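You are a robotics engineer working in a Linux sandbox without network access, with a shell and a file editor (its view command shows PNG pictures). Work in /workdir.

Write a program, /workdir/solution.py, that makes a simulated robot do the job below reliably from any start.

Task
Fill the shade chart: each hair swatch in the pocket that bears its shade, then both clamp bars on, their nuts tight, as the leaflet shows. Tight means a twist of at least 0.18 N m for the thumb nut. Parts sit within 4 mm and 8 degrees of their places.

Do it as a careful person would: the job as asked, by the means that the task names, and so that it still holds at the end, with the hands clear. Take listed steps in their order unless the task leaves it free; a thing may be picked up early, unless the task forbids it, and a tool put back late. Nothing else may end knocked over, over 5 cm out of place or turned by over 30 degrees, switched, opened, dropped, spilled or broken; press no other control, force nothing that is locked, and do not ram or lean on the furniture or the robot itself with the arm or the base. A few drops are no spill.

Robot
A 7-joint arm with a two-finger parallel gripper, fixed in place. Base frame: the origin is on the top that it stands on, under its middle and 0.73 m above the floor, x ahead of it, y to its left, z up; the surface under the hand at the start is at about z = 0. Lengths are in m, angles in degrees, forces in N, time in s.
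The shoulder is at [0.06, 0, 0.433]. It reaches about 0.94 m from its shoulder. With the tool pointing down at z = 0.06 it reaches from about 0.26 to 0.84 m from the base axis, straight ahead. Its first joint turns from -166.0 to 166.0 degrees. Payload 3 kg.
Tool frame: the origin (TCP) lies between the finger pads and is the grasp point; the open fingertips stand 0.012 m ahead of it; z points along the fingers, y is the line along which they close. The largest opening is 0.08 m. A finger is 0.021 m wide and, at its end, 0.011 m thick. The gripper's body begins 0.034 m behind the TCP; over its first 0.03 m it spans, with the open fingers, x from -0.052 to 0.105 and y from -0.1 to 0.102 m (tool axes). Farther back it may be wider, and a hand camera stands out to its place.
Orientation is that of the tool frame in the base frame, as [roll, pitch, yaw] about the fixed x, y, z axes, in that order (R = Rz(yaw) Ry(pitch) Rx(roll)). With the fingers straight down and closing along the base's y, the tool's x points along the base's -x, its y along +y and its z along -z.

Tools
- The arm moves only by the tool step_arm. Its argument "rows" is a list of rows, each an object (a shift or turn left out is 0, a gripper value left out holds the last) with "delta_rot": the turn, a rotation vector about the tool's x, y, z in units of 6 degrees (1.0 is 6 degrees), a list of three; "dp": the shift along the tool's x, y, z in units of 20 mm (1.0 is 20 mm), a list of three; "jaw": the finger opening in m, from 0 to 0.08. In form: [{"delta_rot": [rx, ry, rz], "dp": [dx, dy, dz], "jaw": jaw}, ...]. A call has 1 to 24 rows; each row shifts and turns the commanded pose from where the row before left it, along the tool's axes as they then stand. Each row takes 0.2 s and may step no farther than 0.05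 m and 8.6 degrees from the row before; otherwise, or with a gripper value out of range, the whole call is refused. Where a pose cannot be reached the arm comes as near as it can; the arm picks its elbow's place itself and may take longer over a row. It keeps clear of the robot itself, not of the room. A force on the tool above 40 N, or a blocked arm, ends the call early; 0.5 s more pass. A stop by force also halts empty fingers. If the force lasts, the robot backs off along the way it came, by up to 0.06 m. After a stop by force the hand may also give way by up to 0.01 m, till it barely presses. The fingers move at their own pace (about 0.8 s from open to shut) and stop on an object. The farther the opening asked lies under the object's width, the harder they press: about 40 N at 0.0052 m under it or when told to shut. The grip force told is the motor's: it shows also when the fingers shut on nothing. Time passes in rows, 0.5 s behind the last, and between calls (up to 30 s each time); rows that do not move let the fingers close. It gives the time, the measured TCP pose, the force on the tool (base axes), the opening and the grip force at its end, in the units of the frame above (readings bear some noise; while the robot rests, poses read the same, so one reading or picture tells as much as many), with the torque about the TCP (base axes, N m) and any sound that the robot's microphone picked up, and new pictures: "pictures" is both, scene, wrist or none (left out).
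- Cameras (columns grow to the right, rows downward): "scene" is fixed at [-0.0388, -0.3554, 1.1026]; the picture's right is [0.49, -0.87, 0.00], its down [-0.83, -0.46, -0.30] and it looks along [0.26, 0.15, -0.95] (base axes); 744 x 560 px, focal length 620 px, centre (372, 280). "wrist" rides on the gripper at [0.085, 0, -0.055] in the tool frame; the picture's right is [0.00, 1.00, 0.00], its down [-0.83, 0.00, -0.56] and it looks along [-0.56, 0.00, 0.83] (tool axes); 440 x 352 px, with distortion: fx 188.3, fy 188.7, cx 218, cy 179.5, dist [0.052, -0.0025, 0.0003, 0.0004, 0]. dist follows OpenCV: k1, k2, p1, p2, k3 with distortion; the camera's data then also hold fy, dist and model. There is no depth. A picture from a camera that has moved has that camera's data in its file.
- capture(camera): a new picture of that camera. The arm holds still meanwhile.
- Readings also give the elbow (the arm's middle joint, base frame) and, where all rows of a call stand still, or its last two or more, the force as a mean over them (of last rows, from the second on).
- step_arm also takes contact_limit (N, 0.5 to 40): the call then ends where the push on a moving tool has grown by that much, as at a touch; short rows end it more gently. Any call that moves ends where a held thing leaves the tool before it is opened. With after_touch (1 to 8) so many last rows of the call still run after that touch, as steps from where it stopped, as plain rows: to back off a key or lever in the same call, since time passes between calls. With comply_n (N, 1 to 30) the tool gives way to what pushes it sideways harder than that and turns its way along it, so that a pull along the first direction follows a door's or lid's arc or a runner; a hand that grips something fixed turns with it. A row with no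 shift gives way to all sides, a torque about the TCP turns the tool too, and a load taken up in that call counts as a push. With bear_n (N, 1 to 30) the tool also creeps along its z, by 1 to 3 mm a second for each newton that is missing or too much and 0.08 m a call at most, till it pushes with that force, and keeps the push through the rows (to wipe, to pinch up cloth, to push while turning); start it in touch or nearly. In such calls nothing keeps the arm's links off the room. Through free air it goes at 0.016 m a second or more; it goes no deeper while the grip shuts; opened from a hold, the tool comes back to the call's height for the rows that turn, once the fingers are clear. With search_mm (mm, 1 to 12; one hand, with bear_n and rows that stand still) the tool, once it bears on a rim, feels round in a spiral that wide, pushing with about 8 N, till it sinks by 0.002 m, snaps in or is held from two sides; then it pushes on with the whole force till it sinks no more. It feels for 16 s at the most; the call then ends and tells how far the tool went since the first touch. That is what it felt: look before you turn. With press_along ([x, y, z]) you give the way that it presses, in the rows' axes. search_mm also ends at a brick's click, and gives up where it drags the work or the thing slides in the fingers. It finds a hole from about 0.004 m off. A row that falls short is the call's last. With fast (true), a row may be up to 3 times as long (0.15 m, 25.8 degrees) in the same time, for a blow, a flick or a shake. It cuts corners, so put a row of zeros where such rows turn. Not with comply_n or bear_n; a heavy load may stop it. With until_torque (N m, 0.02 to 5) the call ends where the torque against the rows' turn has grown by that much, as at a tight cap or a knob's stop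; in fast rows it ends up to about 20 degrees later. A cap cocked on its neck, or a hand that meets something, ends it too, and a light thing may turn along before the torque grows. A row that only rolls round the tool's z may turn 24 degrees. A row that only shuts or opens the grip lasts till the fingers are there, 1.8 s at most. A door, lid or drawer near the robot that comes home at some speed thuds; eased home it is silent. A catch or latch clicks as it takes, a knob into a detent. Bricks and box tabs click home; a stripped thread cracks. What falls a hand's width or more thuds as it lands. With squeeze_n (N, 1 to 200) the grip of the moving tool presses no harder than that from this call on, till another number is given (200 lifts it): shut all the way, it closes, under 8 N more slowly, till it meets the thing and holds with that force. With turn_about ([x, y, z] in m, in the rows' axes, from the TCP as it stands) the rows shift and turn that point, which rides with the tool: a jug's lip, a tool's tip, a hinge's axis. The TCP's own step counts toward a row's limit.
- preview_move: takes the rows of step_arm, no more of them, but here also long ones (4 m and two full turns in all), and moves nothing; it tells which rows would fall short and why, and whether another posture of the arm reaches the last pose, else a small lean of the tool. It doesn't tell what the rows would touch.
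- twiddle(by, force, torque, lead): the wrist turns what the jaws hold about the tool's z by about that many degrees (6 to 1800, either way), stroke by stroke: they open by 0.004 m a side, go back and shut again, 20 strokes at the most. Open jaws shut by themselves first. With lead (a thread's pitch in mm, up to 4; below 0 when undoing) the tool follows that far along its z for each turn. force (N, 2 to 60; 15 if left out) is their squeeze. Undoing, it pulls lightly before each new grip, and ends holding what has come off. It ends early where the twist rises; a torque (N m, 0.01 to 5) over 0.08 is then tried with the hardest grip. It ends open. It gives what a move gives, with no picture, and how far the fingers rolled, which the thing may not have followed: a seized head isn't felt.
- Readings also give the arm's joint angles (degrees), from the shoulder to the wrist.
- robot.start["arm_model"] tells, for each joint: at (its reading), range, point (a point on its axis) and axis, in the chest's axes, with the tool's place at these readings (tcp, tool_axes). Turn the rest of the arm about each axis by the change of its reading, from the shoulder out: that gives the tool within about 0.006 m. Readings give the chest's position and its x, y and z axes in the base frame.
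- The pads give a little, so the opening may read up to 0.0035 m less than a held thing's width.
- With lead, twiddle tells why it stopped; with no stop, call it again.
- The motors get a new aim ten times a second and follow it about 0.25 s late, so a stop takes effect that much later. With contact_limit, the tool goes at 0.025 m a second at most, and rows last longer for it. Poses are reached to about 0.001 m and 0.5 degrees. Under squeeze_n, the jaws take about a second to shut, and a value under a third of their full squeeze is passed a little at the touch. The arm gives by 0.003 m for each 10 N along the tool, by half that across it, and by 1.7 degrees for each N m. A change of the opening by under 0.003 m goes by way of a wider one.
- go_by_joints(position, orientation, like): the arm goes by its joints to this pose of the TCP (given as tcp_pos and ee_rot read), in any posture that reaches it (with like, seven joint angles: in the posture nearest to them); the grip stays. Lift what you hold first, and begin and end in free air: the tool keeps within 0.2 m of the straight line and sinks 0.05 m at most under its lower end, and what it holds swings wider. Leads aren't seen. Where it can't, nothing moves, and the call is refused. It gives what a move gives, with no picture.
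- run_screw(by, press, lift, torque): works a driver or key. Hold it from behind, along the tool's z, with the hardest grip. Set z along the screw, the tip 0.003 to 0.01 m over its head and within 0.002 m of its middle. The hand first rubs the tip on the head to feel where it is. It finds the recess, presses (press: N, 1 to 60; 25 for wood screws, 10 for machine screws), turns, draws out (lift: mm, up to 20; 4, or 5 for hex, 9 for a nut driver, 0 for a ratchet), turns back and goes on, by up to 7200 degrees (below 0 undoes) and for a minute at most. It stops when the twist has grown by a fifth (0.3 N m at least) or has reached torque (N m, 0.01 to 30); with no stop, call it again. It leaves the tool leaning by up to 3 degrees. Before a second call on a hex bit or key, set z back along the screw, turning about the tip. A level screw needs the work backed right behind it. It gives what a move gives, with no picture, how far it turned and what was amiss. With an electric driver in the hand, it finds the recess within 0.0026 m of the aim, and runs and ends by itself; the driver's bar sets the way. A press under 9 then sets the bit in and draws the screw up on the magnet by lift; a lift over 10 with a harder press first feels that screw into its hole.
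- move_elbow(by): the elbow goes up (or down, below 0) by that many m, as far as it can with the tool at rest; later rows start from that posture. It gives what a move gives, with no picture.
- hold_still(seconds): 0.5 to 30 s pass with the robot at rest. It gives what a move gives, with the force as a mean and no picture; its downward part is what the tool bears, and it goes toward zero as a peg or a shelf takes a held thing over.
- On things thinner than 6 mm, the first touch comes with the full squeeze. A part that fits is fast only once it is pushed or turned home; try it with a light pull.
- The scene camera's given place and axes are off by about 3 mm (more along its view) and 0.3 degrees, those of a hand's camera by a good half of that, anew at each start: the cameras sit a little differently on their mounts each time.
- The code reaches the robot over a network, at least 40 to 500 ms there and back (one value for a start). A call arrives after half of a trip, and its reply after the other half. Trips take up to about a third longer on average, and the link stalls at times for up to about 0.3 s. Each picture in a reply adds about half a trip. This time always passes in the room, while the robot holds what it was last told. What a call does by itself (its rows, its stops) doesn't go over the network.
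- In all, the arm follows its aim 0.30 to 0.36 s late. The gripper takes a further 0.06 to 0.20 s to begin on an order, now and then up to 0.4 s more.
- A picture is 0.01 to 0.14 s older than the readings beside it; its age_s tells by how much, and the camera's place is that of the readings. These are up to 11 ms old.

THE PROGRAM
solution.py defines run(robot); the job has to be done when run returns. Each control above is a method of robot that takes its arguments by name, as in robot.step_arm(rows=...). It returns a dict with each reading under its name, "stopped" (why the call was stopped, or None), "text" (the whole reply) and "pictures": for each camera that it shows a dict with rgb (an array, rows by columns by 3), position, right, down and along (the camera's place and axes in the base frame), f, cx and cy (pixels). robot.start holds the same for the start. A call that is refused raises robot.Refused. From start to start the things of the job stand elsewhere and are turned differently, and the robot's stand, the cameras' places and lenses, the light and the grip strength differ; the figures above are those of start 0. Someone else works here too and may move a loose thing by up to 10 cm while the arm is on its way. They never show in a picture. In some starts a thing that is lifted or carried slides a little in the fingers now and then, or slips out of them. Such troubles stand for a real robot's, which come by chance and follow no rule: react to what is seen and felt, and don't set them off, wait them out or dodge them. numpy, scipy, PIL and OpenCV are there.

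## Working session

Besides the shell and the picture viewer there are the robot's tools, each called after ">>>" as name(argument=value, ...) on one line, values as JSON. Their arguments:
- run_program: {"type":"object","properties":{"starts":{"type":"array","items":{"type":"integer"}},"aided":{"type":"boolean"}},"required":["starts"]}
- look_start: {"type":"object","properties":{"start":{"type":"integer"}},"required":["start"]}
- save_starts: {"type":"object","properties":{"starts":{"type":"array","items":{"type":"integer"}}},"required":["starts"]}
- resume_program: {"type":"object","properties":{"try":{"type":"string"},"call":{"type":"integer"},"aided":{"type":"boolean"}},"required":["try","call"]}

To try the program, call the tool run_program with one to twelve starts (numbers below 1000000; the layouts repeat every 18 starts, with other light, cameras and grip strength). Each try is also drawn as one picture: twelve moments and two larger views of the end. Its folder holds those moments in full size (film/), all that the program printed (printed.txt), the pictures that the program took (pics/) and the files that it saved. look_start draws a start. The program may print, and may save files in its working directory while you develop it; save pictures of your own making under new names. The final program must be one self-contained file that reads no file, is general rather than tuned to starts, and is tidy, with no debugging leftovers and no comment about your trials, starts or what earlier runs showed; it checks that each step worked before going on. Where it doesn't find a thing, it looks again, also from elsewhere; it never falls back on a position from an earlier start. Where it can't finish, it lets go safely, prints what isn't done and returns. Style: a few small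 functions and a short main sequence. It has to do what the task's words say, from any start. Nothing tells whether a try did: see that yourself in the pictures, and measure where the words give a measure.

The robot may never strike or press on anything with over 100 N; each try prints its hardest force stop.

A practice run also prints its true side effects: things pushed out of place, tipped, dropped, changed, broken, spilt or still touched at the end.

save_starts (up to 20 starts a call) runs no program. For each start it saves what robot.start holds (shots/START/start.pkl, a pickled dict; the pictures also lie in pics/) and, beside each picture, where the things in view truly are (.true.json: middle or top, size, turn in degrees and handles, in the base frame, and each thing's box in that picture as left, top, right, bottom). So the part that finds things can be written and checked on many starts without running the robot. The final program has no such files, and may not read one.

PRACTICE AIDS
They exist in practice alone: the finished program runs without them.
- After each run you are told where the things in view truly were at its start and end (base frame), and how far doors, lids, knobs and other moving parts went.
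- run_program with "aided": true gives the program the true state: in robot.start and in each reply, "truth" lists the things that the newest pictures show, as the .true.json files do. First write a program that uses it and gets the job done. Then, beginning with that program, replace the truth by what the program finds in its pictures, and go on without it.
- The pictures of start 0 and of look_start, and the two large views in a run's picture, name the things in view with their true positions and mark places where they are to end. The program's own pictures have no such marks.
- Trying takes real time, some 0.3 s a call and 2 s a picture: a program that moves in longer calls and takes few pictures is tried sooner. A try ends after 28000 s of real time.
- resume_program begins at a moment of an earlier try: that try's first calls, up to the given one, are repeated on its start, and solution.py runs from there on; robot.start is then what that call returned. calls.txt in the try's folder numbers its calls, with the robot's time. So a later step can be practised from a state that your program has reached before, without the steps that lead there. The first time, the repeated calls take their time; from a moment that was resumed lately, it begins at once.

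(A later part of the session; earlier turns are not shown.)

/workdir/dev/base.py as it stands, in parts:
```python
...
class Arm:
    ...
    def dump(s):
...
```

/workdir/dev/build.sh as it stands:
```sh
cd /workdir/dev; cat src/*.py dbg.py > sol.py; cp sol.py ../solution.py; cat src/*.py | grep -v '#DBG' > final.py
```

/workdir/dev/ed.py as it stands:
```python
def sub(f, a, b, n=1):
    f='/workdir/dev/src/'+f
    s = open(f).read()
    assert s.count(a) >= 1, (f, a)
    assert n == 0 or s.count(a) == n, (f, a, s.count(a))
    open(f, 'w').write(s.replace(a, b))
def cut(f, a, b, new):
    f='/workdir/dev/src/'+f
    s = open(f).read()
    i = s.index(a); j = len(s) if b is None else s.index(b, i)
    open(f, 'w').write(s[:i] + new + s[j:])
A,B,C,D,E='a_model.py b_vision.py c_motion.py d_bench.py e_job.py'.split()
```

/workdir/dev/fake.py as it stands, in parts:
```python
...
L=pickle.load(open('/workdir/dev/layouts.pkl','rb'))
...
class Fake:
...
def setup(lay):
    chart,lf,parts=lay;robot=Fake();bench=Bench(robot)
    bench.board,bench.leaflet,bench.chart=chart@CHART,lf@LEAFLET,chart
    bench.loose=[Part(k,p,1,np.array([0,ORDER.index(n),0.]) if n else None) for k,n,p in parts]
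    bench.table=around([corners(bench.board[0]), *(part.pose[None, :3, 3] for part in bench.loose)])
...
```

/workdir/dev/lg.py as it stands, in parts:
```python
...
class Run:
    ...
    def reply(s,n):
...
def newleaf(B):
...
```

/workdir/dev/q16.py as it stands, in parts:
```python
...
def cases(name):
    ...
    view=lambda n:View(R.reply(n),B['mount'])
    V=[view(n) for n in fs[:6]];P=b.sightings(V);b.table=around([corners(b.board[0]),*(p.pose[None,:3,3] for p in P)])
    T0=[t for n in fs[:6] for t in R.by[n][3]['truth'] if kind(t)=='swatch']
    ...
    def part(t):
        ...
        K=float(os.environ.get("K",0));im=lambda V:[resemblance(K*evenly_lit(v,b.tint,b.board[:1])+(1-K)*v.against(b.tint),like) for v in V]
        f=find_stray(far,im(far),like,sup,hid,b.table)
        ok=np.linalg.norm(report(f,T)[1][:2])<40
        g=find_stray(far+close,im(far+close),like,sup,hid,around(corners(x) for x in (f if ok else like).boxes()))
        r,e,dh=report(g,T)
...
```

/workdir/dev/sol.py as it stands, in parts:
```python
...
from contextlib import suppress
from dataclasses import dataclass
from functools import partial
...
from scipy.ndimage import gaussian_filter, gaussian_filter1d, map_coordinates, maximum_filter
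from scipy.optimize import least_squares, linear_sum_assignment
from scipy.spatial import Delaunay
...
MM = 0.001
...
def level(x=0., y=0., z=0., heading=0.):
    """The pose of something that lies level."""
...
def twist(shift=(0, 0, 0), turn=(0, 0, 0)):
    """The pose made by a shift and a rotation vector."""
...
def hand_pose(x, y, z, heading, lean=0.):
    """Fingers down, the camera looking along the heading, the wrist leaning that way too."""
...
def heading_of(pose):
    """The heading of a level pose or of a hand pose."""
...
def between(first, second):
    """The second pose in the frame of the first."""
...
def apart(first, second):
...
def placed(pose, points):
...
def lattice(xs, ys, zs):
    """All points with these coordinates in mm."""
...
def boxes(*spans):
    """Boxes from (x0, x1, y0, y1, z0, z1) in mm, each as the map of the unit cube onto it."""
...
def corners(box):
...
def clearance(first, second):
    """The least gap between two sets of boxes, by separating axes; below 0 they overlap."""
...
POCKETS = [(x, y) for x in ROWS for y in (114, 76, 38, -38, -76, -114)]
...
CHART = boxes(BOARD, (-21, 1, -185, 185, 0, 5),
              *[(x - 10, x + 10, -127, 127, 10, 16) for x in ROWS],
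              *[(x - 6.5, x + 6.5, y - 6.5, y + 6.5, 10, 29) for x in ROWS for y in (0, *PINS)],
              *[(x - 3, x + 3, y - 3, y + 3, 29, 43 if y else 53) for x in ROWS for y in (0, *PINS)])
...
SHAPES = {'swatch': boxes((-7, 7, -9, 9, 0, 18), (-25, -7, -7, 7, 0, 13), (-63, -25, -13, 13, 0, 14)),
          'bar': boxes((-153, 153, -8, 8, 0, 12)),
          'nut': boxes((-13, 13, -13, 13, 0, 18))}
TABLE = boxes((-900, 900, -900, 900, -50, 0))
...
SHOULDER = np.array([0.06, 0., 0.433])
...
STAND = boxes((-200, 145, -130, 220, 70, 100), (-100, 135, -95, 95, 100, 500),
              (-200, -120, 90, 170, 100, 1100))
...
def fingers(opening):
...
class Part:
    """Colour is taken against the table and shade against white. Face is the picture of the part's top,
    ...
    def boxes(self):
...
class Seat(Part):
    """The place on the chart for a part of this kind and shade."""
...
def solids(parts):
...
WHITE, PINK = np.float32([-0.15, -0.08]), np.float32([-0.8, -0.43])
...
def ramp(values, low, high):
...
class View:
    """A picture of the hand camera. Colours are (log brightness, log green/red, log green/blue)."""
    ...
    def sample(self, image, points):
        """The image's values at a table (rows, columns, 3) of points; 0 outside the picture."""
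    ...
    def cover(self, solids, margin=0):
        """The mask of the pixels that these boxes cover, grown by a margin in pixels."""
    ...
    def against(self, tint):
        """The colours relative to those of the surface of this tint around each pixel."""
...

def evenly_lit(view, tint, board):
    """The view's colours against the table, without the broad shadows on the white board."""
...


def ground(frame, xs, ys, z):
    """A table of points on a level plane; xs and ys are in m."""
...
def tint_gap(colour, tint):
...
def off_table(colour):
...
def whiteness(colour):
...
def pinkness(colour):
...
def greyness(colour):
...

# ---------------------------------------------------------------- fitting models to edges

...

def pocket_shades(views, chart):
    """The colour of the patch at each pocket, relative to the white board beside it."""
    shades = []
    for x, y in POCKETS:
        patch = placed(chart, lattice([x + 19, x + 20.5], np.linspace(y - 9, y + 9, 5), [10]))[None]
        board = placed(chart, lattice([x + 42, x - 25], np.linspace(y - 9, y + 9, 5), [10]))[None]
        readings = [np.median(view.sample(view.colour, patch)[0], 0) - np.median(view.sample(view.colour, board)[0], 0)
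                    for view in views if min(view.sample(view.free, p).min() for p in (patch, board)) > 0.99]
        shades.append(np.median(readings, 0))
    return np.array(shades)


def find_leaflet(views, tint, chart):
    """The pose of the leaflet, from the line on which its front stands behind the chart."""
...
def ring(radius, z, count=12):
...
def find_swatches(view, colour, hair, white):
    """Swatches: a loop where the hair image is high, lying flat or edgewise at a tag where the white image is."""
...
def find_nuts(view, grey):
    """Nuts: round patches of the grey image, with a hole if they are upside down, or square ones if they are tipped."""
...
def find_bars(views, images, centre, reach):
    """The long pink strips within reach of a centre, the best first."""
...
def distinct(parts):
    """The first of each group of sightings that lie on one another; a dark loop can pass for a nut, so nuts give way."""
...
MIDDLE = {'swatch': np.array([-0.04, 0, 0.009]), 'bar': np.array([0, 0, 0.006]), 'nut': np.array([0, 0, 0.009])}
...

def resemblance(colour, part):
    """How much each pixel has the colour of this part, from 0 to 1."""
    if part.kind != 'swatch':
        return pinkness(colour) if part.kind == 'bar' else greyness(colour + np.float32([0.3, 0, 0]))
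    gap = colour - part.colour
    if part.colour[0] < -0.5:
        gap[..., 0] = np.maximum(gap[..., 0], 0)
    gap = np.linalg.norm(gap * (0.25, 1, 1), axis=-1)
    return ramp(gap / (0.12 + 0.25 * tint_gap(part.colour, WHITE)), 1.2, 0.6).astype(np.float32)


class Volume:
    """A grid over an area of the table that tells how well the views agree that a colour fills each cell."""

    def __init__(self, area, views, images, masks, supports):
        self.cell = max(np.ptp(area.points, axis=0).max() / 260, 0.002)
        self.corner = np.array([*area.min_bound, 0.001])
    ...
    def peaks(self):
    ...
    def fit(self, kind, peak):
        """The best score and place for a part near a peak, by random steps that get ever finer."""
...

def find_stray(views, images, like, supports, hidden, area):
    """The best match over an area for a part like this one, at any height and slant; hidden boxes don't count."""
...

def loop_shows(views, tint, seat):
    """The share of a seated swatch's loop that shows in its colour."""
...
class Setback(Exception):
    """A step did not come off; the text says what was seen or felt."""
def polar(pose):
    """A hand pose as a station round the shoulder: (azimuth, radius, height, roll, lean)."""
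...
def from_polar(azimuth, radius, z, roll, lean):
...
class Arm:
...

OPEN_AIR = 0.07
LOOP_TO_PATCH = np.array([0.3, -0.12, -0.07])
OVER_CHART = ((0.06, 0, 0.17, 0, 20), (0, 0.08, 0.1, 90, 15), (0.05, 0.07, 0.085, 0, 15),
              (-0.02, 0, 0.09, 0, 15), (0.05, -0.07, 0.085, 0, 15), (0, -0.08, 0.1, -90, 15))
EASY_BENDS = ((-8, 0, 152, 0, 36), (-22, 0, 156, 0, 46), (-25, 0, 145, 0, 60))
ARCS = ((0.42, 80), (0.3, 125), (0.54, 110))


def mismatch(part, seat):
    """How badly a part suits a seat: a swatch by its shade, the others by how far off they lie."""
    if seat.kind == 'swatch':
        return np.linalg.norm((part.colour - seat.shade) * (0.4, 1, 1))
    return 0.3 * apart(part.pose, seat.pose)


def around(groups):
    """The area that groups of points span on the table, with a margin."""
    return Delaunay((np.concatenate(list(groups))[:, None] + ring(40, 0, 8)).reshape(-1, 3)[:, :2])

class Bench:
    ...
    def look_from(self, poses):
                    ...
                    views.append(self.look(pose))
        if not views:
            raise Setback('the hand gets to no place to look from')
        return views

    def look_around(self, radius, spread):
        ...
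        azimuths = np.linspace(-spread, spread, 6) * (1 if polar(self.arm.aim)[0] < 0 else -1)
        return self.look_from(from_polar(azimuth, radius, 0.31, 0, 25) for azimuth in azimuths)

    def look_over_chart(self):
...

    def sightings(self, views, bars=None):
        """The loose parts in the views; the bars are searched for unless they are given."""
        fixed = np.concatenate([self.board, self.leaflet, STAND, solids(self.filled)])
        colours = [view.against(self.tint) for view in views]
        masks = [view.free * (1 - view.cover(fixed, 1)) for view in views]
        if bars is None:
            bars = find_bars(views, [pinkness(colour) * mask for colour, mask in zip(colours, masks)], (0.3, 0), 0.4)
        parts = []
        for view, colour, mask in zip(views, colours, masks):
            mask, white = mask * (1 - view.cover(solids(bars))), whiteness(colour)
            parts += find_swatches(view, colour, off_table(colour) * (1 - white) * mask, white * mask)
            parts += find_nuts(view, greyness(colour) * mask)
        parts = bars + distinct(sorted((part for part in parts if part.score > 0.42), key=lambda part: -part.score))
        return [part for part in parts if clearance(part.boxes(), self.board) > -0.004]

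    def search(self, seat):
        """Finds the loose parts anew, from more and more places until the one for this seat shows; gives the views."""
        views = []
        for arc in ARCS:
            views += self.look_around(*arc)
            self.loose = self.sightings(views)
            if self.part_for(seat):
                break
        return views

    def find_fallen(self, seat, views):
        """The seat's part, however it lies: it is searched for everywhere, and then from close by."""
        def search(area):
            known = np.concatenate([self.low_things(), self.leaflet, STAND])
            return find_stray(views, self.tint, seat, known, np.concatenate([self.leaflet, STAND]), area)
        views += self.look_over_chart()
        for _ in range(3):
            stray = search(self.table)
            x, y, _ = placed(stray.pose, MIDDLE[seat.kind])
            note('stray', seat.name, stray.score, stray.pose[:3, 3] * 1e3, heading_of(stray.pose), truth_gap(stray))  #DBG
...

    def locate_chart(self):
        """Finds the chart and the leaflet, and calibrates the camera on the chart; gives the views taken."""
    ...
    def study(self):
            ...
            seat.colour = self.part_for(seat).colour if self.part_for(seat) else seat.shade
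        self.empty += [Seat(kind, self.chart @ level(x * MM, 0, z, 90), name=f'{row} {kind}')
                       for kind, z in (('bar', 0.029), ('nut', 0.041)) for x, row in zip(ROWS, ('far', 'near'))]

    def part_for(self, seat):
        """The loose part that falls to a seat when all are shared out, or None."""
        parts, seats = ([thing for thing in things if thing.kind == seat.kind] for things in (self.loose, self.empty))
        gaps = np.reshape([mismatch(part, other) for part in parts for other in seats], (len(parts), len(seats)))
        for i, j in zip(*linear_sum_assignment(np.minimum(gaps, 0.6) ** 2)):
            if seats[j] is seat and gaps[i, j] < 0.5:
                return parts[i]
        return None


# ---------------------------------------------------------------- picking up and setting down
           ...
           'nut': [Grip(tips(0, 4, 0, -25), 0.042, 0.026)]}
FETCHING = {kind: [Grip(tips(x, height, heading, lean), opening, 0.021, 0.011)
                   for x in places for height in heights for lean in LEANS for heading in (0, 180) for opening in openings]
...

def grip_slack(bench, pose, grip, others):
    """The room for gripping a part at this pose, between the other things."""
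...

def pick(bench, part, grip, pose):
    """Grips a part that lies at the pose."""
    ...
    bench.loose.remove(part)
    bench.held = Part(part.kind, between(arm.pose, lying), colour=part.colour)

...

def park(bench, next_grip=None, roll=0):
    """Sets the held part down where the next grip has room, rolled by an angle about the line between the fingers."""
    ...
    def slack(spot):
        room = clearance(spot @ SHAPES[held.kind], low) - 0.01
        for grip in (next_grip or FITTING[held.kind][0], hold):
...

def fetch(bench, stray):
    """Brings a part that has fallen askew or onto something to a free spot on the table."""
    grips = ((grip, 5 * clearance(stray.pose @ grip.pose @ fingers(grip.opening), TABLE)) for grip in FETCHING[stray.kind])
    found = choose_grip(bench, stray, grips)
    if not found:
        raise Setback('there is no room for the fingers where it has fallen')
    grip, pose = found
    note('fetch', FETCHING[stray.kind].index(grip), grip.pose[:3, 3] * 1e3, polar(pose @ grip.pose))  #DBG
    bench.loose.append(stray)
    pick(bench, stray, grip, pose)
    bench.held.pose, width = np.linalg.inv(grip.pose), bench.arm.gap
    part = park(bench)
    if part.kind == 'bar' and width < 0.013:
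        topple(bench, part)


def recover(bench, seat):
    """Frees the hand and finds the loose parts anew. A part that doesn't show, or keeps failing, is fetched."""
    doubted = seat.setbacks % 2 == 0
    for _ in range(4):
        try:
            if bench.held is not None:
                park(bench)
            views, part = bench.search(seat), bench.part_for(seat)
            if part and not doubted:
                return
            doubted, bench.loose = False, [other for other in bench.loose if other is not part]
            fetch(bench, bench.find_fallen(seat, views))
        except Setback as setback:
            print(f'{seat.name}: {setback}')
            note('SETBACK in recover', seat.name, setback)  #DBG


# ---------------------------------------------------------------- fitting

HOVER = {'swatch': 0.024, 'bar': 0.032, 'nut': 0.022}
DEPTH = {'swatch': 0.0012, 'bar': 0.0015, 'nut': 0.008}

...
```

```bash
cd /workdir/dev; cat > p1.py <<'EOF'
from ed import *
cut(B,"def evenly_lit(","def ground(","")
sub(A,"from scipy.optimize import least_squares, linear_sum_assignment","from scipy.optimize import least_squares")
cut(B,"def pocket_shades(","def find_leaflet(",'''def pocket_shades(views, chart):
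    """The shade of the loop that goes with the patch at each pocket; hair looks darker and duller than its print."""
    shades = []
    for x, y in POCKETS:
        patch = placed(chart, lattice([x + 19, x + 20.5], np.linspace(y - 9, y + 9, 5), [10]))[None]
        board = placed(chart, lattice([x + 42, x - 25], np.linspace(y - 9, y + 9, 5), [10]))[None]
        readings = [np.median(view.sample(view.colour, patch)[0], 0) - np.median(view.sample(view.colour, board)[0], 0)
                    for view in views if min(view.sample(view.free, p).min() for p in (patch, board)) > 0.99]
        shades.append(np.median(readings, 0))
    return np.array(shades) * (0.8, 1, 1) + (-0.5, *WHITE * 0.83)


''')
cut(B,"def resemblance(","class Volume",'''def resemblance(colour, part):
    """How much each pixel has the colour of this part, from 0 to 1."""
    if part.kind != 'swatch':
        return pinkness(colour) if part.kind == 'bar' else greyness(colour + np.float32([0.3, 0, 0]))
    gap = colour - part.colour
    if part.colour[0] < -0.5:
        gap[..., 0] = np.maximum(gap[..., 0], 0)
    gap = np.linalg.norm(gap * (0.25, 1, 1), axis=-1)
    return ramp(gap / (0.12 + 0.25 * tint_gap(part.colour, WHITE)), 1.2, 0.6).astype(np.float32)


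def looks_like(other, part):
    return resemblance({'bar': np.r_[0, PINK], 'nut': np.r_[-0.8, WHITE]}.get(other.kind, other.colour), part) > 0


''')
cut(B,"def find_stray(","def loop_shows(",'''def find_stray(views, tint, like, supports, hidden, area):
    """The best match over an area for a part like this one, at any height and slant; hidden boxes don't count."""
    volume = Volume(area, views, [resemblance(view.against(tint), like) for view in views],
                    [view.free * (1 - view.cover(hidden, 1)) for view in views], supports)
    score, place = max((volume.fit(like.kind, peak) for peak in volume.peaks()), key=lambda fit: fit[0])
    middle = level(*place[:3], place[5]) @ twist(turn=(0, place[4] * (like.kind != 'nut'), 0))
    return Part(like.kind, middle @ level(*-MIDDLE[like.kind]), score, like.colour, like.shade)


''')
sub(D,"LOOP_TO_PATCH = np.array([0.3, -0.12, -0.07])\n","")
sub(D,"ARCS = ((0.42, 80), (0.3, 125), (0.54, 110))","ARCS = ((0.42, 80), (0.35, 100), (0.5, 100))")
cut(D,"def mismatch(","def around(",'''def mismatch(part, seat):
    """How badly a part suits a seat: a swatch by its shade, the others by how far off they lie."""
    if seat.kind == 'swatch':
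        return np.linalg.norm((part.shade - seat.shade) * (0.3, 1, 1))
    return apart(part.pose, seat.pose)


''')
sub(D,'''def around(groups):
    """The area that groups of points span on the table, with a margin."""
    return Delaunay((np.concatenate(list(groups))[:, None] + ring(40, 0, 8)).reshape(-1, 3)[:, :2])''','''def around(solids, margin):
    """The area that boxes span on the table, with a margin in mm."""
    points = np.concatenate([corners(box) for box in solids])[:, None] + ring(margin, 0, 8)
    return Delaunay(points.reshape(-1, 3)[:, :2])''')
EOF
grep -n "hull\|bench.table\|self.table" src/*.py; sed -n 1,60p q14.py
```

```text
src/d_bench.py:31:        self.tint = self.table = self.chart = self.held = None
src/d_bench.py:180:            stray = search(self.table)
src/d_bench.py:216:        self.table = around([corners(self.board[0]), *(part.pose[None, :3, 3] for part in self.loose)])
src/e_job.py:103:    return (level(*place, 0, azimuth + turn) for place, azimuth, turn in spots if bench.table.find_simplex(place) >= 0)
import pickle,numpy as np
np.set_printoptions(suppress=True,precision=2,linewidth=200)
O='black brown gold cream grey orange red pink purple blue teal green'.split()
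for f in ('colold','col'):
    D=pickle.load(open(f+'18.pkl','rb'))+pickle.load(open(f+'22.pkl','rb'))
    print(f,len(D),[(d[0],d[1],d[2],round(float(d[5]),2)) for d in D if d[3]=='ghost'],'first',sum(d[1]=='first' for d in D))
    for tag in ('close','far'): print(tag,np.percentile([d[8]*1e3 for d in D if d[1]==tag and d[3]!='ghost' and d[5]>.6 and d[7]<3],[50,90,99,100]),np.percentile([d[5] for d in D if d[1]==tag],[5,50]))
D=[d for d in D if d[3]!='ghost']
print('heading',np.percentile([abs(d[11]) for d in D if d[1]=='close' and d[5]>.6 and d[7]<3],[50,90,99,100]))
k=np.array([O.index(d[3]) for d in D]);S=np.array([d[6] for d in D]);close=np.array([d[1]=='close' for d in D]);N=np.arange(len(D))
own=S[N,k];C=np.array([d[10] for d in D])
F=np.array([np.polyfit(own[:,c],C[:,c],1) for c in range(3)]);print(F.ravel())
F=np.array([[.8,-.5],[1,-.12],[1,-.07]])
for W,lo in (([.4,1,1],1),([.3,1,1],1),([.4,1,1],.75),([.3,1,1],.75)):
    E=(S*F[:,0]+F[:,1])*W;X=(C*W)[:,None]
    t=((E*X)[...,1:].sum(2)/(E*E)[...,1:].sum(2)).clip(lo,1/lo)
    E[...,1:]*=t[...,None]
    G=np.linalg.norm(X-E,axis=2);g_=G[N,k].copy();G[N,k]=9;o=G.min(1);r=g_/o;w=np.argsort(-r)[:6]
    print(W,lo,'wrong',(r>1).sum(),(r>.7).sum(),'gap',np.percentile(g_,[50,95,99,100]),' '.join(f"{D[i][0]}/{D[i][2]}{D[i][1][0]}:{O[k[i]]}>{O[G[i].argmin()]}:{r[i]:.1f}" for i in w))
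```

```bash
cd /workdir/dev; cat >> p1.py <<'EOF'
sub(B,"(-0.5, *WHITE * 0.83)","(-0.5, -0.12, -0.07)")
sub(D,"self.tint = self.table = self.chart = self.held = None","self.tint = self.table = self.chart = self.held = None\n        self.field = around(TABLE, 0)")
cut(D,"    def sightings(","    def locate_chart(",'''    def sightings(self, views, bars=None):
        """The loose parts in the views; the bars are searched for unless they are given."""
        fixed = np.concatenate([self.board, STAND, solids(self.filled)])
        colours = [view.against(self.tint) for view in views]
        masks = [view.free * (1 - view.cover(fixed, 1)) * (1 - view.cover(self.leaflet, 4)) for view in views]
        if bars is None:
            bars = find_bars(views, [pinkness(colour) * mask for colour, mask in zip(colours, masks)], (0.3, 0), 0.4)
        parts = []
        for view, colour, mask in zip(views, colours, masks):
            mask, white = mask * (1 - view.cover(solids(bars))), whiteness(colour)
            parts += find_swatches(view, colour, off_table(colour) * (1 - white) * mask, white * mask)
            parts += find_nuts(view, greyness(colour) * mask)
        parts = bars + distinct(sorted((part for part in parts if part.score > 0.42), key=lambda part: -part.score))
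        return [part for part in parts
                if clearance(part.boxes(), self.board) > -0.004 and self.field.find_simplex(part.pose[:2, 3]) >= 0]

    def find_fallen(self, seat, views):
        """The seat's part, however it lies: it is searched for everywhere, and then from close by."""
        alike = solids(part for part in self.loose + self.filled if looks_like(part, seat))
        search = partial(find_stray, views, self.tint, seat, self.low_things(), np.concatenate([self.leaflet, STAND, alike]))
        views += self.look_over_chart()
        for _ in range(3):
            stray = search(self.table)
            note('stray', seat.name, stray.score, stray.pose[:3, 3] * 1e3, heading_of(stray.pose), truth_gap(stray))  #DBG
            azimuth, radius = polar(level(*placed(stray.pose, MIDDLE[seat.kind])))[:2]
            views += self.look_from(level(*SHOULDER[:2], 0, azimuth) @ hand_pose(max(radius + 0.05, 0.31), side, z, 0, 20)
                                    for side, z in ((-0.07, 0.1), (0, 0.1), (0.07, 0.1), (0, 0.2)))
            stray = search(around(stray.boxes(), 40))
            note('stray', seat.name, stray.score, stray.pose[:3, 3] * 1e3, heading_of(stray.pose), truth_gap(stray))  #DBG
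            if stray.score > 0.42:
                return stray
        raise Setback('it is nowhere to be seen')

''')
sub(D,'''        if not views:
            raise Setback('the hand gets to no place to look from')
        return views
''','''        return views
''')
sub(D,'''        return self.look_from(from_polar(azimuth, radius, 0.31, 0, 25) for azimuth in azimuths)
''','''        views = self.look_from(from_polar(azimuth, radius, 0.31, 0, 25) for azimuth in azimuths)
        if not views:
            raise Setback('the hand gets to no place to look from')
        return views
''')
cut(D,"        self.table = around(","        self.empty += [Seat(kind","""        self.table, self.field = (around([self.board[0], *solids(self.loose)], margin) for margin in (20, 150))
        self.empty = [Seat('swatch', self.chart @ level(x * MM, y * MM, 0.01), shade=shade, name=f'swatch {k + 1}')
                      for k, ((x, y), shade) in enumerate(zip(POCKETS, pocket_shades(views + close, self.chart)))]
        for seat in self.empty:
            part = self.part_for(seat)
            seat.colour = part.colour if part else seat.shade + (0.85, 0, 0)
        note('colours', [(seat.colour - seat.shade).round(2).tolist() for seat in self.empty])  #DBG
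""")
cut(D,"    def part_for(",None,'''    def part_for(self, seat):
        """The loose part that suits a seat best, or None: a swatch must suit no other pocket better, and of the parts
        that are all alike none may be missing."""
        parts, seats = ([thing for thing in things if thing.kind == seat.kind] for things in (self.loose, self.empty))
        if seat.kind == 'swatch':
            parts = [part for part in parts if mismatch(part, seat) < 0.45 and min(seats, key=partial(mismatch, part)) is seat]
        elif len(parts) < len(seats):
            return None
        return min(parts, key=partial(mismatch, seat=seat), default=None)
''')
sub(E,"bench.held = Part(part.kind, between(arm.pose, lying), colour=part.colour)","bench.held = replace(part, pose=between(arm.pose, lying), quarters=0)")
sub(A,"from dataclasses import dataclass","from dataclasses import dataclass, replace")
cut(E,"def recover(","# ---------------------------------------------------------------- fitting",'''def recover(bench, seat):
    """Frees the hand and finds the loose parts anew. A part that doesn't show, or keeps failing, is fetched."""
    doubted, arcs = seat.setbacks % 2 == 0, 1
    for _ in range(4):
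        try:
            if bench.held is not None:
                park(bench)
            views = [view for arc in ARCS[:arcs] for view in bench.look_around(*arc)]
            bench.loose = bench.sightings(views)
            part = bench.part_for(seat)
            if part and not doubted:
                return
            doubted, bench.loose = False, [other for other in bench.loose if other is not part]
            fetch(bench, bench.find_fallen(seat, views))
        except Setback as setback:
            print(f'{seat.name}: {setback}')
            note('SETBACK in recover', seat.name, setback)  #DBG
            arcs += 1


''')
EOF
python p1.py && sh build.sh && python -c "import sol"; for s in 20 21 24; do echo == $s; grep -n -B6 "no room to get there" ../runs/022_start$s/log.txt | grep -v " go " | head -14 | cut -c1-200; done
```

```text
== 20
80-[ 124  253.1] PREVIEW would fall short: row 6, 7, 8, 9, 10, 11, 12, 13, 14, 15, 16, 17, 18, 19, 20, 21, 22, 23 (row 6: the arm is stretched; short by 0.025 m and 2.0 degrees; no clear posture reach
81-[ 125  253.1] PREVIEW would fall short: row 5, 6, 7, 8, 9, 10, 11, 12, 13, 14, 15, 16 (row 5: the arm is stretched; short by 0.006 m and 0.0 degrees; no clear posture reaches the last pose from her
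82-[ 126  253.1] PREVIEW would fall short: row 13, 14, 15, 16, 17, 18, 19, 20, 21 (row 13: the arm is stretched; short by 0.004 m and 0.0 degrees; no clear posture reaches the last pose from here)
83-[ 127  253.1] PREVIEW would fall short: row 6, 7, 8, 9, 10, 11, 12, 13, 14, 15, 16, 17, 18, 19, 20, 21, 22 (row 6: the arm is stretched; short by 0.071 m and 9.0 degrees; no clear posture reaches t
84-[ 128  253.1] PREVIEW would fall short: row 16, 17, 18, 19 (row 16: the arm is stretched; short by 0.058 m and 1.0 degrees; no clear posture reaches the last pose from here)
85-[ 129  253.1] PREVIEW would fall short: row 12, 13, 14, 15 (row 12: the arm is stretched; short by 0.048 m and 5.0 degrees; no clear posture reaches the last pose from here)
86:[ 129  253.1] SETBACK swatch 2 there is no room to get there
--
237-[ 349  687.8] PREVIEW would fall short: row 4, 5, 6, 7, 8, 9, 10, 11, 12, 13, 14, 15, 16 (row 4: the arm is stretched; short by 0.073 m and 6.0 degrees; no clear posture reaches the last pose from
238-[ 350  687.8] PREVIEW would fall short: row 5, 6, 7, 8, 9, 10, 11, 12, 13, 14, 15, 16, 17 (row 5: the arm is stretched; short by 0.112 m and 15.0 degrees; no clear posture reaches the last pose fr
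239-[ 351  687.8] PREVIEW would fall short: row 5, 6, 7, 8, 9, 10, 11, 12, 13, 14, 15, 16, 17 (row 5: the arm is stretched; short by 0.069 m and 2.0 degrees; no clear posture reaches the last pose fro
240-[ 352  687.8] PREVIEW would fall short: row 10, 11, 12, 13, 14, 15, 16 (row 10: the arm is stretched; short by 0.05 m and 3.0 degrees; no clear posture reaches the last pose from here)
241-[ 353  687.8] PREVIEW would fall short: row 9, 10, 11, 12, 13, 14, 15, 16 (row 9: the arm is stretched; short by 0.067 m and 9.0 degrees; no clear posture reaches the last pose from here)
242-[ 354  687.8] PREVIEW would fall short: row 13, 14, 15, 16, 17 (row 13: the arm is stretched; short by 0.07 m and 6.0 degrees; no clear posture reaches the last pose from here)
== 21
228-[ 356  710.2] PREVIEW would fall short: row 13, 14, 15, 16 (row 13: the arm is stretched; short by 0.017 m and 2.0 degrees; no clear posture reaches the last pose from here)
229-[ 357  710.2] PREVIEW would fall short: row 11, 12, 13, 14 (row 11: the arm is stretched; short by 0.015 m and 2.0 degrees; no clear posture reaches the last pose from here)
230-[ 358  710.2] PREVIEW would fall short: row 14, 15, 16, 17, 18 (row 14: the arm is stretched; short by 0.026 m and 3.0 degrees; no clear posture reaches the last pose from here)
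231-[ 359  710.2] PREVIEW would fall short: row 14, 15, 16, 17 (row 14: the arm is stretched; short by 0.05 m and 10.0 degrees; no clear posture reaches the last pose from here)
232-[ 360  710.2] PREVIEW would fall short: row 13, 14, 15, 16 (row 13: the arm is stretched; short by 0.03 m and 3.0 degrees; no clear posture reaches the last pose from here)
233-[ 361  710.2] PREVIEW would fall short: row 10, 11, 12, 13, 14, 15, 16, 17, 18, 19 (row 10: the arm is stretched; short by 0.012 m and 0.0 degrees; no clear posture reaches the last pose from here
234:[ 361  710.2] SETBACK swatch 5 there is no room to get there
== 24
315-[ 498  977.0] PREVIEW would fall short: row 13, 14, 15, 16 (row 13: the arm is stretched; short by 0.021 m and 1.0 degrees; no clear posture reaches the last pose from here)
316-[ 499  977.0] PREVIEW would fall short: row 15, 16, 17, 18 (row 15: the arm is stretched; short by 0.054 m and 4.0 degrees; no clear posture reaches the last pose from here)
317-[ 500  977.0] PREVIEW would fall short: row 10, 11, 12, 13, 14, 15, 16, 17, 18, 19, 20, 21, 22, 23 (row 10: the arm is stretched; short by 0.02 m and 2.0 degrees; no clear posture reaches the last
318-[ 501  977.0] PREVIEW would fall short: row 15, 16, 17, 18 (row 15: the arm is stretched; short by 0.019 m and 4.0 degrees; no clear posture reaches the last pose from here)
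319-[ 502  977.0] PREVIEW would fall short: row 6, 7, 8, 9, 10, 11, 12, 13, 14, 15, 16, 17, 18, 19, 20, 21 (row 6: the arm is stretched; short by 0.062 m and 5.0 degrees; no clear posture reaches the 
320-[ 503  977.0] PREVIEW would fall short: row 10, 11, 12, 13, 14, 15, 16, 17, 18 (row 10: the arm is stretched; short by 0.013 m and 1.0 degrees; no clear posture reaches the last pose from here)
321:[ 503  977.0] SETBACK swatch 5 there is no room to get there
```

```bash
cd /workdir/dev; cat > q18.py <<'EOF'
from lg import *
from sol import *
def kind(t): return ([k for k in SHAPES if k in t['name']]+[None])[0]
for name in sys.argv[1:]:
    R=Run(name);B=R.bench;fs=list(R.files)
    b=Bench.__new__(Bench);b.__dict__.update(B);b.filled=[];b.leaflet=newleaf(B);b.field=around(TABLE,0)
    far=[n for n in fs if R.by[n][3]['tcp_pos'][2]>.29]
    groups=[];
    for n in far:
        if groups and n-groups[-1][-1]<25 and len(groups[-1])<6: groups[-1].append(n)
        else: groups.append([n])
    out=[]
    for g in groups[:9]:
        P=b.sightings([View(R.reply(n),B['mount']) for n in g])
        T=[t for n in g for t in R.by[n][3]['truth'] if kind(t)]
        for p in P:
            d=min([np.linalg.norm(placed(p.pose,(-.028*(p.kind=='swatch'),0,0))[:2]-t['centre'][:2]) for t in T])
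            if d>.02: out.append((g[0],p.kind[0],(p.pose[:2,3]*1e3).round().astype(int).tolist(),round(float(p.score),2)))
        if g is groups[0]: print(name,'rmax',max(round(np.linalg.norm(p.pose[:2,3]-SHOULDER[:2]),2) for p in P),len(P),end=' ')
    print(out,flush=True)
EOF
python q18.py 022_start20 022_start21 022_start24 022_start7 022_start18 > a.txt & python q18.py 022_start34 022_start22 022_start23 022_start28 022_start19 > b.txt; wait; cat a.txt b.txt
```

```text
022_start20 rmax 0.59 16 [(252, 'n', [774, 45], 0.68)]
022_start21 rmax 0.59 16 [(226, 'n', [761, -7], 0.69)]
022_start24 rmax 0.58 16 []
022_start7 rmax 0.58 16 []
022_start18 rmax 0.59 16 [(270, 'n', [761, -13], 0.65)]
022_start34 rmax 0.74 17 [(3, 'n', [499, 590], 0.56), (40, 'n', [498, 590], 0.54), (113, 'n', [497, 590], 0.56), (157, 'n', [505, 589], 0.73), (204, 'n', [499, 589], 0.56), (204, 'n', [735, 243], 0.55), (314, 'n', [500, 590], 0.56), (438, 'n', [497, 589], 0.57)]
022_start22 rmax 0.61 16 [(401, 'n', [771, 37], 0.7), (401, 'n', [763, -10], 0.67)]
022_start23 rmax 0.59 16 [(208, 'b', [399, 112], 0.73), (208, 'n', [772, 39], 0.71), (208, 'n', [761, -14], 0.66)]
022_start28 rmax 0.59 16 [(238, 'n', [760, -13], 0.63)]
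022_start19 rmax 0.62 16 [(145, 'b', [390, 97], 0.7), (145, 'n', [774, 52], 0.7), (145, 'n', [762, -9], 0.64), (231, 'n', [771, 35], 0.7)]
```

```bash
cd /workdir/dev; cat > q19.py <<'EOF'
from fake import *
for i in range(18):
    c,lf,P=L[i];E=np.array([between(c,p)[:2,3] for k,n,p in P]);r=[np.linalg.norm(p[:2,3]-SHOULDER[:2]) for k,n,p in P]
    print(i,(c[:2,3]*1e3).round(),round(heading_of(c)),'x',(E[:,0].min()*1e3).round(),(E[:,0].max()*1e3).round(),'y',(E[:,1].min()*1e3).round(),(E[:,1].max()*1e3).round(),'r',round(min(r),2),round(max(r),2),'leaf',(between(c,lf@level(-.097))[:2,3]*1e3).round())
EOF
python q19.py
```

```text
0 [308. -92.] -10 x -217.0 193.0 y -435.0 415.0 r 0.2 0.59 leaf [192.  -1.]
1 [308. -92.] -10 x -158.0 195.0 y -433.0 421.0 r 0.25 0.62 leaf [193.  -2.]
2 [307. -92.] -10 x -179.0 183.0 y -400.0 430.0 r 0.28 0.59 leaf [194.  -2.]
3 [308. -93.] -10 x -195.0 229.0 y -415.0 447.0 r 0.24 0.59 leaf [192.  -1.]
4 [307. -93.] -10 x -160.0 170.0 y -419.0 427.0 r 0.27 0.61 leaf [194.  -0.]
5 [307. -94.] -10 x -166.0 190.0 y -429.0 403.0 r 0.31 0.59 leaf [194.   0.]
6 [309. -23.] -10 x -201.0 197.0 y -451.0 360.0 r 0.29 0.58 leaf [192.  -2.]
7 [309. -93.] -10 x -184.0 166.0 y -436.0 446.0 r 0.25 0.58 leaf [191.  -2.]
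8 [308. -22.] -10 x -202.0 231.0 y -430.0 428.0 r 0.3 0.59 leaf [188.   1.]
9 [307. -24.] -11 x -216.0 211.0 y -449.0 412.0 r 0.24 0.55 leaf [193.   2.]
10 [308. -94.] -10 x -201.0 162.0 y -430.0 395.0 r 0.25 0.59 leaf [193.  -0.]
11 [307. -25.] -10 x -152.0 171.0 y -419.0 425.0 r 0.28 0.57 leaf [189.  10.]
12 [308. -92.] -10 x -187.0 151.0 y -429.0 433.0 r 0.23 0.59 leaf [192.   0.]
13 [308. -24.] -11 x -167.0 224.0 y -431.0 430.0 r 0.28 0.58 leaf [192.   0.]
14 [308. -23.] -10 x -137.0 177.0 y -407.0 419.0 r 0.29 0.57 leaf [192.  -0.]
15 [306. -95.] -10 x -161.0 214.0 y -425.0 415.0 r 0.24 0.61 leaf [194.   2.]
16 [282. 153.] 35 x -188.0 152.0 y -441.0 425.0 r 0.29 0.58 leaf [192.  -0.]
17 [307. -91.] -10 x -189.0 127.0 y -423.0 426.0 r 0.24 0.58 leaf [194.  -2.]
```

```bash
cd /workdir/dev; cat > p2.py <<'EOF'
from ed import *
sub(D,"\n        self.field = around(TABLE, 0)","")
sub(D,"and self.field.find_simplex(part.pose[:2, 3]) >= 0]","and between(self.chart, part.pose)[0, 3] < BEHIND_LEAFLET]")
sub(D,"OPEN_AIR = 0.07\n","OPEN_AIR, BEHIND_LEAFLET = 0.07, 0.36\n")
sub(D,"self.table, self.field = (around([self.board[0], *solids(self.loose)], margin) for margin in (20, 150))","self.table = around([self.board[0], *solids(self.loose)], 20)")
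EOF
python p2.py; sed -i 's/bench.table=around(.*$/bench.table=around([bench.board[0],*solids(bench.loose)],20)/; s/np.array(\[0,ORDER.index(n),0.\]) if n else None)/*[np.array([0,ORDER.index(n),0.]) if n else None]*2)/; s/lf@LEAFLET/lf@level(-.097)@LEAFLET/' fake.py; sed -i 's/Bench.sightings=.*/Bench.sightings=lambda s,v,b=None:[replace(p,score=1) for p in s.loose]/' h1.py; sh build.sh; (python h1.py 0 1 2 3 4 5 6 7 8 > a.txt 2>&1 & python h1.py 9 10 11 12 13 14 15 16 17 > b.txt 2>&1; wait); cat a.txt b.txt
```

```text
0 mb7 ms15 ms29 (0,180) (20,130) | 9 2466 45
1 ms21 ms10 ms20 (0,180) (20,130) | 14 2539 54
2 ms10 ms20 ms2 (0,180) (20,125) | 11 2457 51
3 ms0 ms0 ms11 (0,180) (20,130) | 11 2428 30
4 ms0 ms32 ms13 ms0 (0,180) (20,125) | 12 2521 25
5 ms20 ms10 ms20 (0,180) (20,125) | 10 2434 28
6 ms25 (0,180) (30,160) | 9 2332 24
7 ms10 (0,180) (20,135) | 8 2271 18
8 ms25 ms11 ms2 ms10 ms10 ms20 (0,180) (30,155) | 13 2745 40
9 ms10 ms22 ms22 (0,180) (30,150) | 10 2463 49
10 ms20 ms39 ms0 ms11 (0,180) (20,125) | 11 2580 52
11 ms10 ms10 ms10 (0,180) (30,150) | 11 2428 47
12 ms0 ms21 (0,180) (20,125) | 9 2400 25
13 ms10 ms0 ms20 (0,180) (30,150) | 11 2439 24
14 ms0 (0,180) (30,155) | 8 2292 20
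15 ms20 ms20 ms14 ms12 (0,180) (20,120) | 13 2548 32
16 ms21 ms0 ms14 ms14 (0,180) (20,90) | 14 2636 38
17 ms10 ms12 (0,180) (20,125) | 8 2390 22
```

```bash
cd /workdir/dev; sed -i 's/b.table=around(\[corners(b.board\[0\]),\*(p.pose\[None,:3,3\] for p in P)\])/b.table=around([b.board[0],*solids(P)],20)/; s/^        sup=np.concatenate.*$/        sup=np.concatenate([b.board,solids(others)]);hid=np.concatenate([b.leaflet,STAND,solids(o for o in others if looks_like(o,like))])/; /K=float(os.environ/d; s/find_stray(far,im(far),like/find_stray(far,b.tint,like/; s/find_stray(far+close,im(far+close),like,sup,hid,around(corners(x) for x in (f if ok else like).boxes()))/find_stray(far+close,b.tint,like,sup,hid,around((f if ok else like).boxes(),40))/' q16.py
cat > q20.py <<'EOF'
from q16 import *
out=[]
for name in sys.argv[2:]:
    for b,T,like,others,far,close in cases(name):
        f=find_stray(far+close,b.tint,like,np.concatenate([b.board,solids(others)]),np.concatenate([b.leaflet,STAND,solids(o for o in others if looks_like(o,like))]),around(like.boxes(),40))
        out.append(dict(name=name,T=T,like=vars(like),found=vars(f),others=[vars(o) for o in others],chart=b.chart,leaflet=b.leaflet))
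pickle.dump(out,open(sys.argv[1],'wb'))
EOF
python q20.py st1.pkl $(ls ../runs/021_*/log.pkl | cut -d/ -f3) & python q20.py st2.pkl $(ls ../runs/022_*/log.pkl | cut -d/ -f3); wait; ls -la st?.pkl
```

```text
-rw-r--r-- 1 agent agent 168571 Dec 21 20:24 st1.pkl
-rw-r--r-- 1 agent agent 121696 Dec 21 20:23 st2.pkl
```

```bash
cd /workdir/dev; cat > q21.py <<'EOF'
from fake import *
S=pickle.load(open('st1.pkl','rb'))+pickle.load(open('st2.pkl','rb'))
LE=(0,15,30,-15,-30,40,-40)
def G(places,heights,headings,openings,leans=LE): return [Grip(tips(x,h,hd+f,l),o,.021,.011) for hd in headings for x in places for h in heights for l in leans for f in (0,180) for o in openings]
ALT={'swatch':{'old':FETCHING['swatch'],'l40':G((-42,-35,0),(2,5,8,11),(0,),(.034,)),'dl':G((-42,),(2,5,8),(35,-35),(.05,)),'dt':G((0,),(3,8,12),(35,-35),(.034,)),'end':G((-28,),(2,6),(90,),(.08,)),'d60':G((-44,),(2,5,8),(60,-60),(.07,))},
 'bar':{'old':FETCHING['bar'],'more':G((0,30,-30,60,-60,90,-90,120,-120),(1,4,7),(0,),(.028,)),'d':G((0,40,-40,80,-80),(1,4),(25,-25),(.042,))},
 'nut':{'old':FETCHING['nut'],'more':G((0,),(2,5,8,11),(0,),(.036,))}}
for s in S[int(sys.argv[1])::2]:
    robot=Fake();b=Bench(robot);b.chart=s['chart'];b.board=b.chart@CHART;b.leaflet=s['leaflet'];b.loose=[Part(**o) for o in s['others']]
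    f=Part(**s['found']);T=s['T'];r=[]
    for k,grips in ALT[f.kind].items():
        g=choose_grip(b,f,((grip,5*clearance(f.pose@grip.pose@fingers(grip.opening),TABLE)) for grip in grips))
        r.append(k if g else '-')
        if g and k=='old': break
    c=between(b.chart,f.pose@level(*MIDDLE[f.kind]))
    print(s['name'][2]+'/'+s['name'][9:],T['name'][:6],(c[:3,3]*1e3).round().astype(int),'h',round(heading_of(c)),'t',T['tilt'],*r,flush=True)
EOF
python q21.py 0 > a.txt & python q21.py 1 > b.txt; wait; cat a.txt b.txt | grep -c "old$"; cat a.txt b.txt | grep -v "old$"
```

```text
60
1/20 purple [-15  58  28] h -1 t 46 - - - - - -
1/21 teal h [ -4 -69  30] h 8 t 0 - l40 - dt - d60
1/21 thumb  [37 97 22] h -19 t 58 - more
1/23 purple [-23  92  17] h 100 t 0 - - - - - -
2/18 cream  [-8 52 19] h 3 t 0 - l40 - - - -
2/19 grey h [-19  89  21] h 88 t 0 - l40 - dt end d60
2/20 brown  [  37 -188    7] h -4 t 0 - l40 - dt - -
2/23 orange [-76  56  21] h -70 t 12 - - dl dt - d60
2/34 black  [150 205  11] h 38 t 174 - l40 dl - - -
1/22 blue h [103  46  19] h -1 t 174 - - - - - -
1/34 thumb  [179  71  15] h 129 t 89 - -
1/7 blue h [177 -96   6] h 87 t 174 - - - - - -
1/7 thumb  [-169   22    9] h -111 t 180 - -
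2/19 gold h [-15  34  16] h 13 t 0 - - - - - -
2/21 cream  [12 34 16] h 8 t 0 - - - dt - -
2/24 orange [-79  54  19] h -76 t 174 - - dl dt - d60
```

```bash
cd /workdir/dev; cat > p3.py <<'EOF'
from ed import *
cut(E,"FETCHING = ","TURNS = ",'''FETCHING = {kind: [Grip(tips(x, height, heading + skew, lean), opening, 0.021, 0.011) for x, skew, opening in ways
                   for height in heights for lean in (*LEANS, 40, -40) for heading in (0, 180)]
            for kind, heights, ways in (
                ('swatch', (2, 5, 8, 11), ((-42, 0, 0.04), (0, 0, 0.034), (-42, 0, 0.034), (-33, 0, 0.032), (0, 0, 0.027),
                                           (0, 30, 0.034), (0, -30, 0.034), (-42, 35, 0.05), (-42, -35, 0.05))),
                ('bar', (1, 4), [(x, 0, 0.032) for x in (0, 30, -30, 60, -60, 90, -90)]),
                ('nut', (2, 5, 8, 11), ((0, 0, 0.042), (0, 0, 0.036))))}
''')
cut(E,"def grip_slack(","def pick(",'''def grip_slack(bench, pose, grip, others, brush=0.):
    """The room for gripping a part at this pose, if the fingers may brush the other things by so much."""
    room = 3 * (clearance(pose @ grip.pose @ fingers(grip.opening), others) + brush) - 0.002
    return room if room < 0 else min(room, bench.access(pose @ grip.pose, grip.opening))


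def choose_grip(bench, part, grips, brush=0.):
    """The grip with the most room and the part's pose for it, or None; grips come with the room they have elsewhere."""
    others = bench.low_things(but=part)
    options = ((grip, pose, room) for grip, room in grips if room > 0 for pose in turned(part, grip))
    best = roomiest(options, lambda option: min(option[2], grip_slack(bench, option[1], option[0], others, brush)))
    return best and best[:2]


''')
cut(E,"def fetch(","def recover(",'''def fetch(bench, stray):
    """Brings a part that has fallen askew or onto something to a free spot on the table."""
    grips = [(grip, 5 * clearance(stray.pose @ grip.pose @ fingers(grip.opening), TABLE)) for grip in FETCHING[stray.kind]]
    found = choose_grip(bench, stray, grips) or choose_grip(bench, stray, grips, 0.004)
    if not found:
        raise Setback('there is no room for the fingers where it has fallen')
    grip, pose = found
    note('fetch', FETCHING[stray.kind].index(grip), grip.pose[:3, 3] * 1e3, polar(pose @ grip.pose))  #DBG
    bench.loose.append(stray)
    pick(bench, stray, grip, pose)
    squared = hand_pose(*grip.pose[:3, 3], round(heading_of(grip.pose) / 180) * 180, polar(grip.pose)[4])
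    bench.held.pose, width = np.linalg.inv(squared), bench.arm.gap
    part = park(bench, margin=0.025)
    if part.kind == 'bar' and width < 0.013:
        topple(bench, part)


''')
sub(E,"def park(bench, next_grip=None, roll=0):","def park(bench, next_grip=None, roll=0, margin=0.01):")
sub(E,"room = clearance(spot @ SHAPES[held.kind], low) - 0.01","room = clearance(spot @ SHAPES[held.kind], low) - margin")
EOF
python p3.py; sh build.sh; cat > q21.py <<'EOF'
from fake import *
S=pickle.load(open('st1.pkl','rb'))+pickle.load(open('st2.pkl','rb'))
for s in S[int(sys.argv[1])::2]:
    robot=Fake();b=Bench(robot);b.chart=s['chart'];b.board=b.chart@CHART;b.leaflet=s['leaflet'];b.loose=[Part(**o) for o in s['others']]
    f=Part(**s['found']);T=s['T'];t=time.time()
    grips=[(grip,5*clearance(f.pose@grip.pose@fingers(grip.opening),TABLE)) for grip in FETCHING[f.kind]]
    g=choose_grip(b,f,grips);r='ok' if g else 'brush'
    g=g or choose_grip(b,f,grips,.004)
    c=between(b.chart,f.pose@level(*MIDDLE[f.kind]))
    print(s['name'][2]+'/'+s['name'][9:],T['name'][:6],(c[:3,3]*1e3).round().astype(int),'h',round(heading_of(c)),'t',T['tilt'],g and ((g[0].pose[:3,3]*1e3).round(),round(heading_of(g[0].pose)),round(polar(g[0].pose)[4]),g[0].opening),round(time.time()-t),r,flush=True)
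EOF
python q21.py 0 > a.txt & python q21.py 1 > b.txt; wait; cat a.txt b.txt | grep -c "ok$"; cat a.txt b.txt | grep -v "ok$"; cat a.txt b.txt | awk '{print $(NF-1)}' | sort -n | tail -1
```

```text
70
1/20 purple [-15  58  28] h -1 t 46 (array([ 0.,  0., 25.]), 180, 15, 0.027) 3 brush
1/23 purple [-23  92  17] h 100 t 0 None 2 brush
1/22 blue h [103  46  19] h -1 t 174 None 2 brush
1/34 thumb  [179  71  15] h 129 t 89 None 21 brush
1/7 blue h [177 -96   6] h 87 t 174 None 3 brush
1/7 thumb  [-169   22    9] h -111 t 180 None 15 brush
21
```

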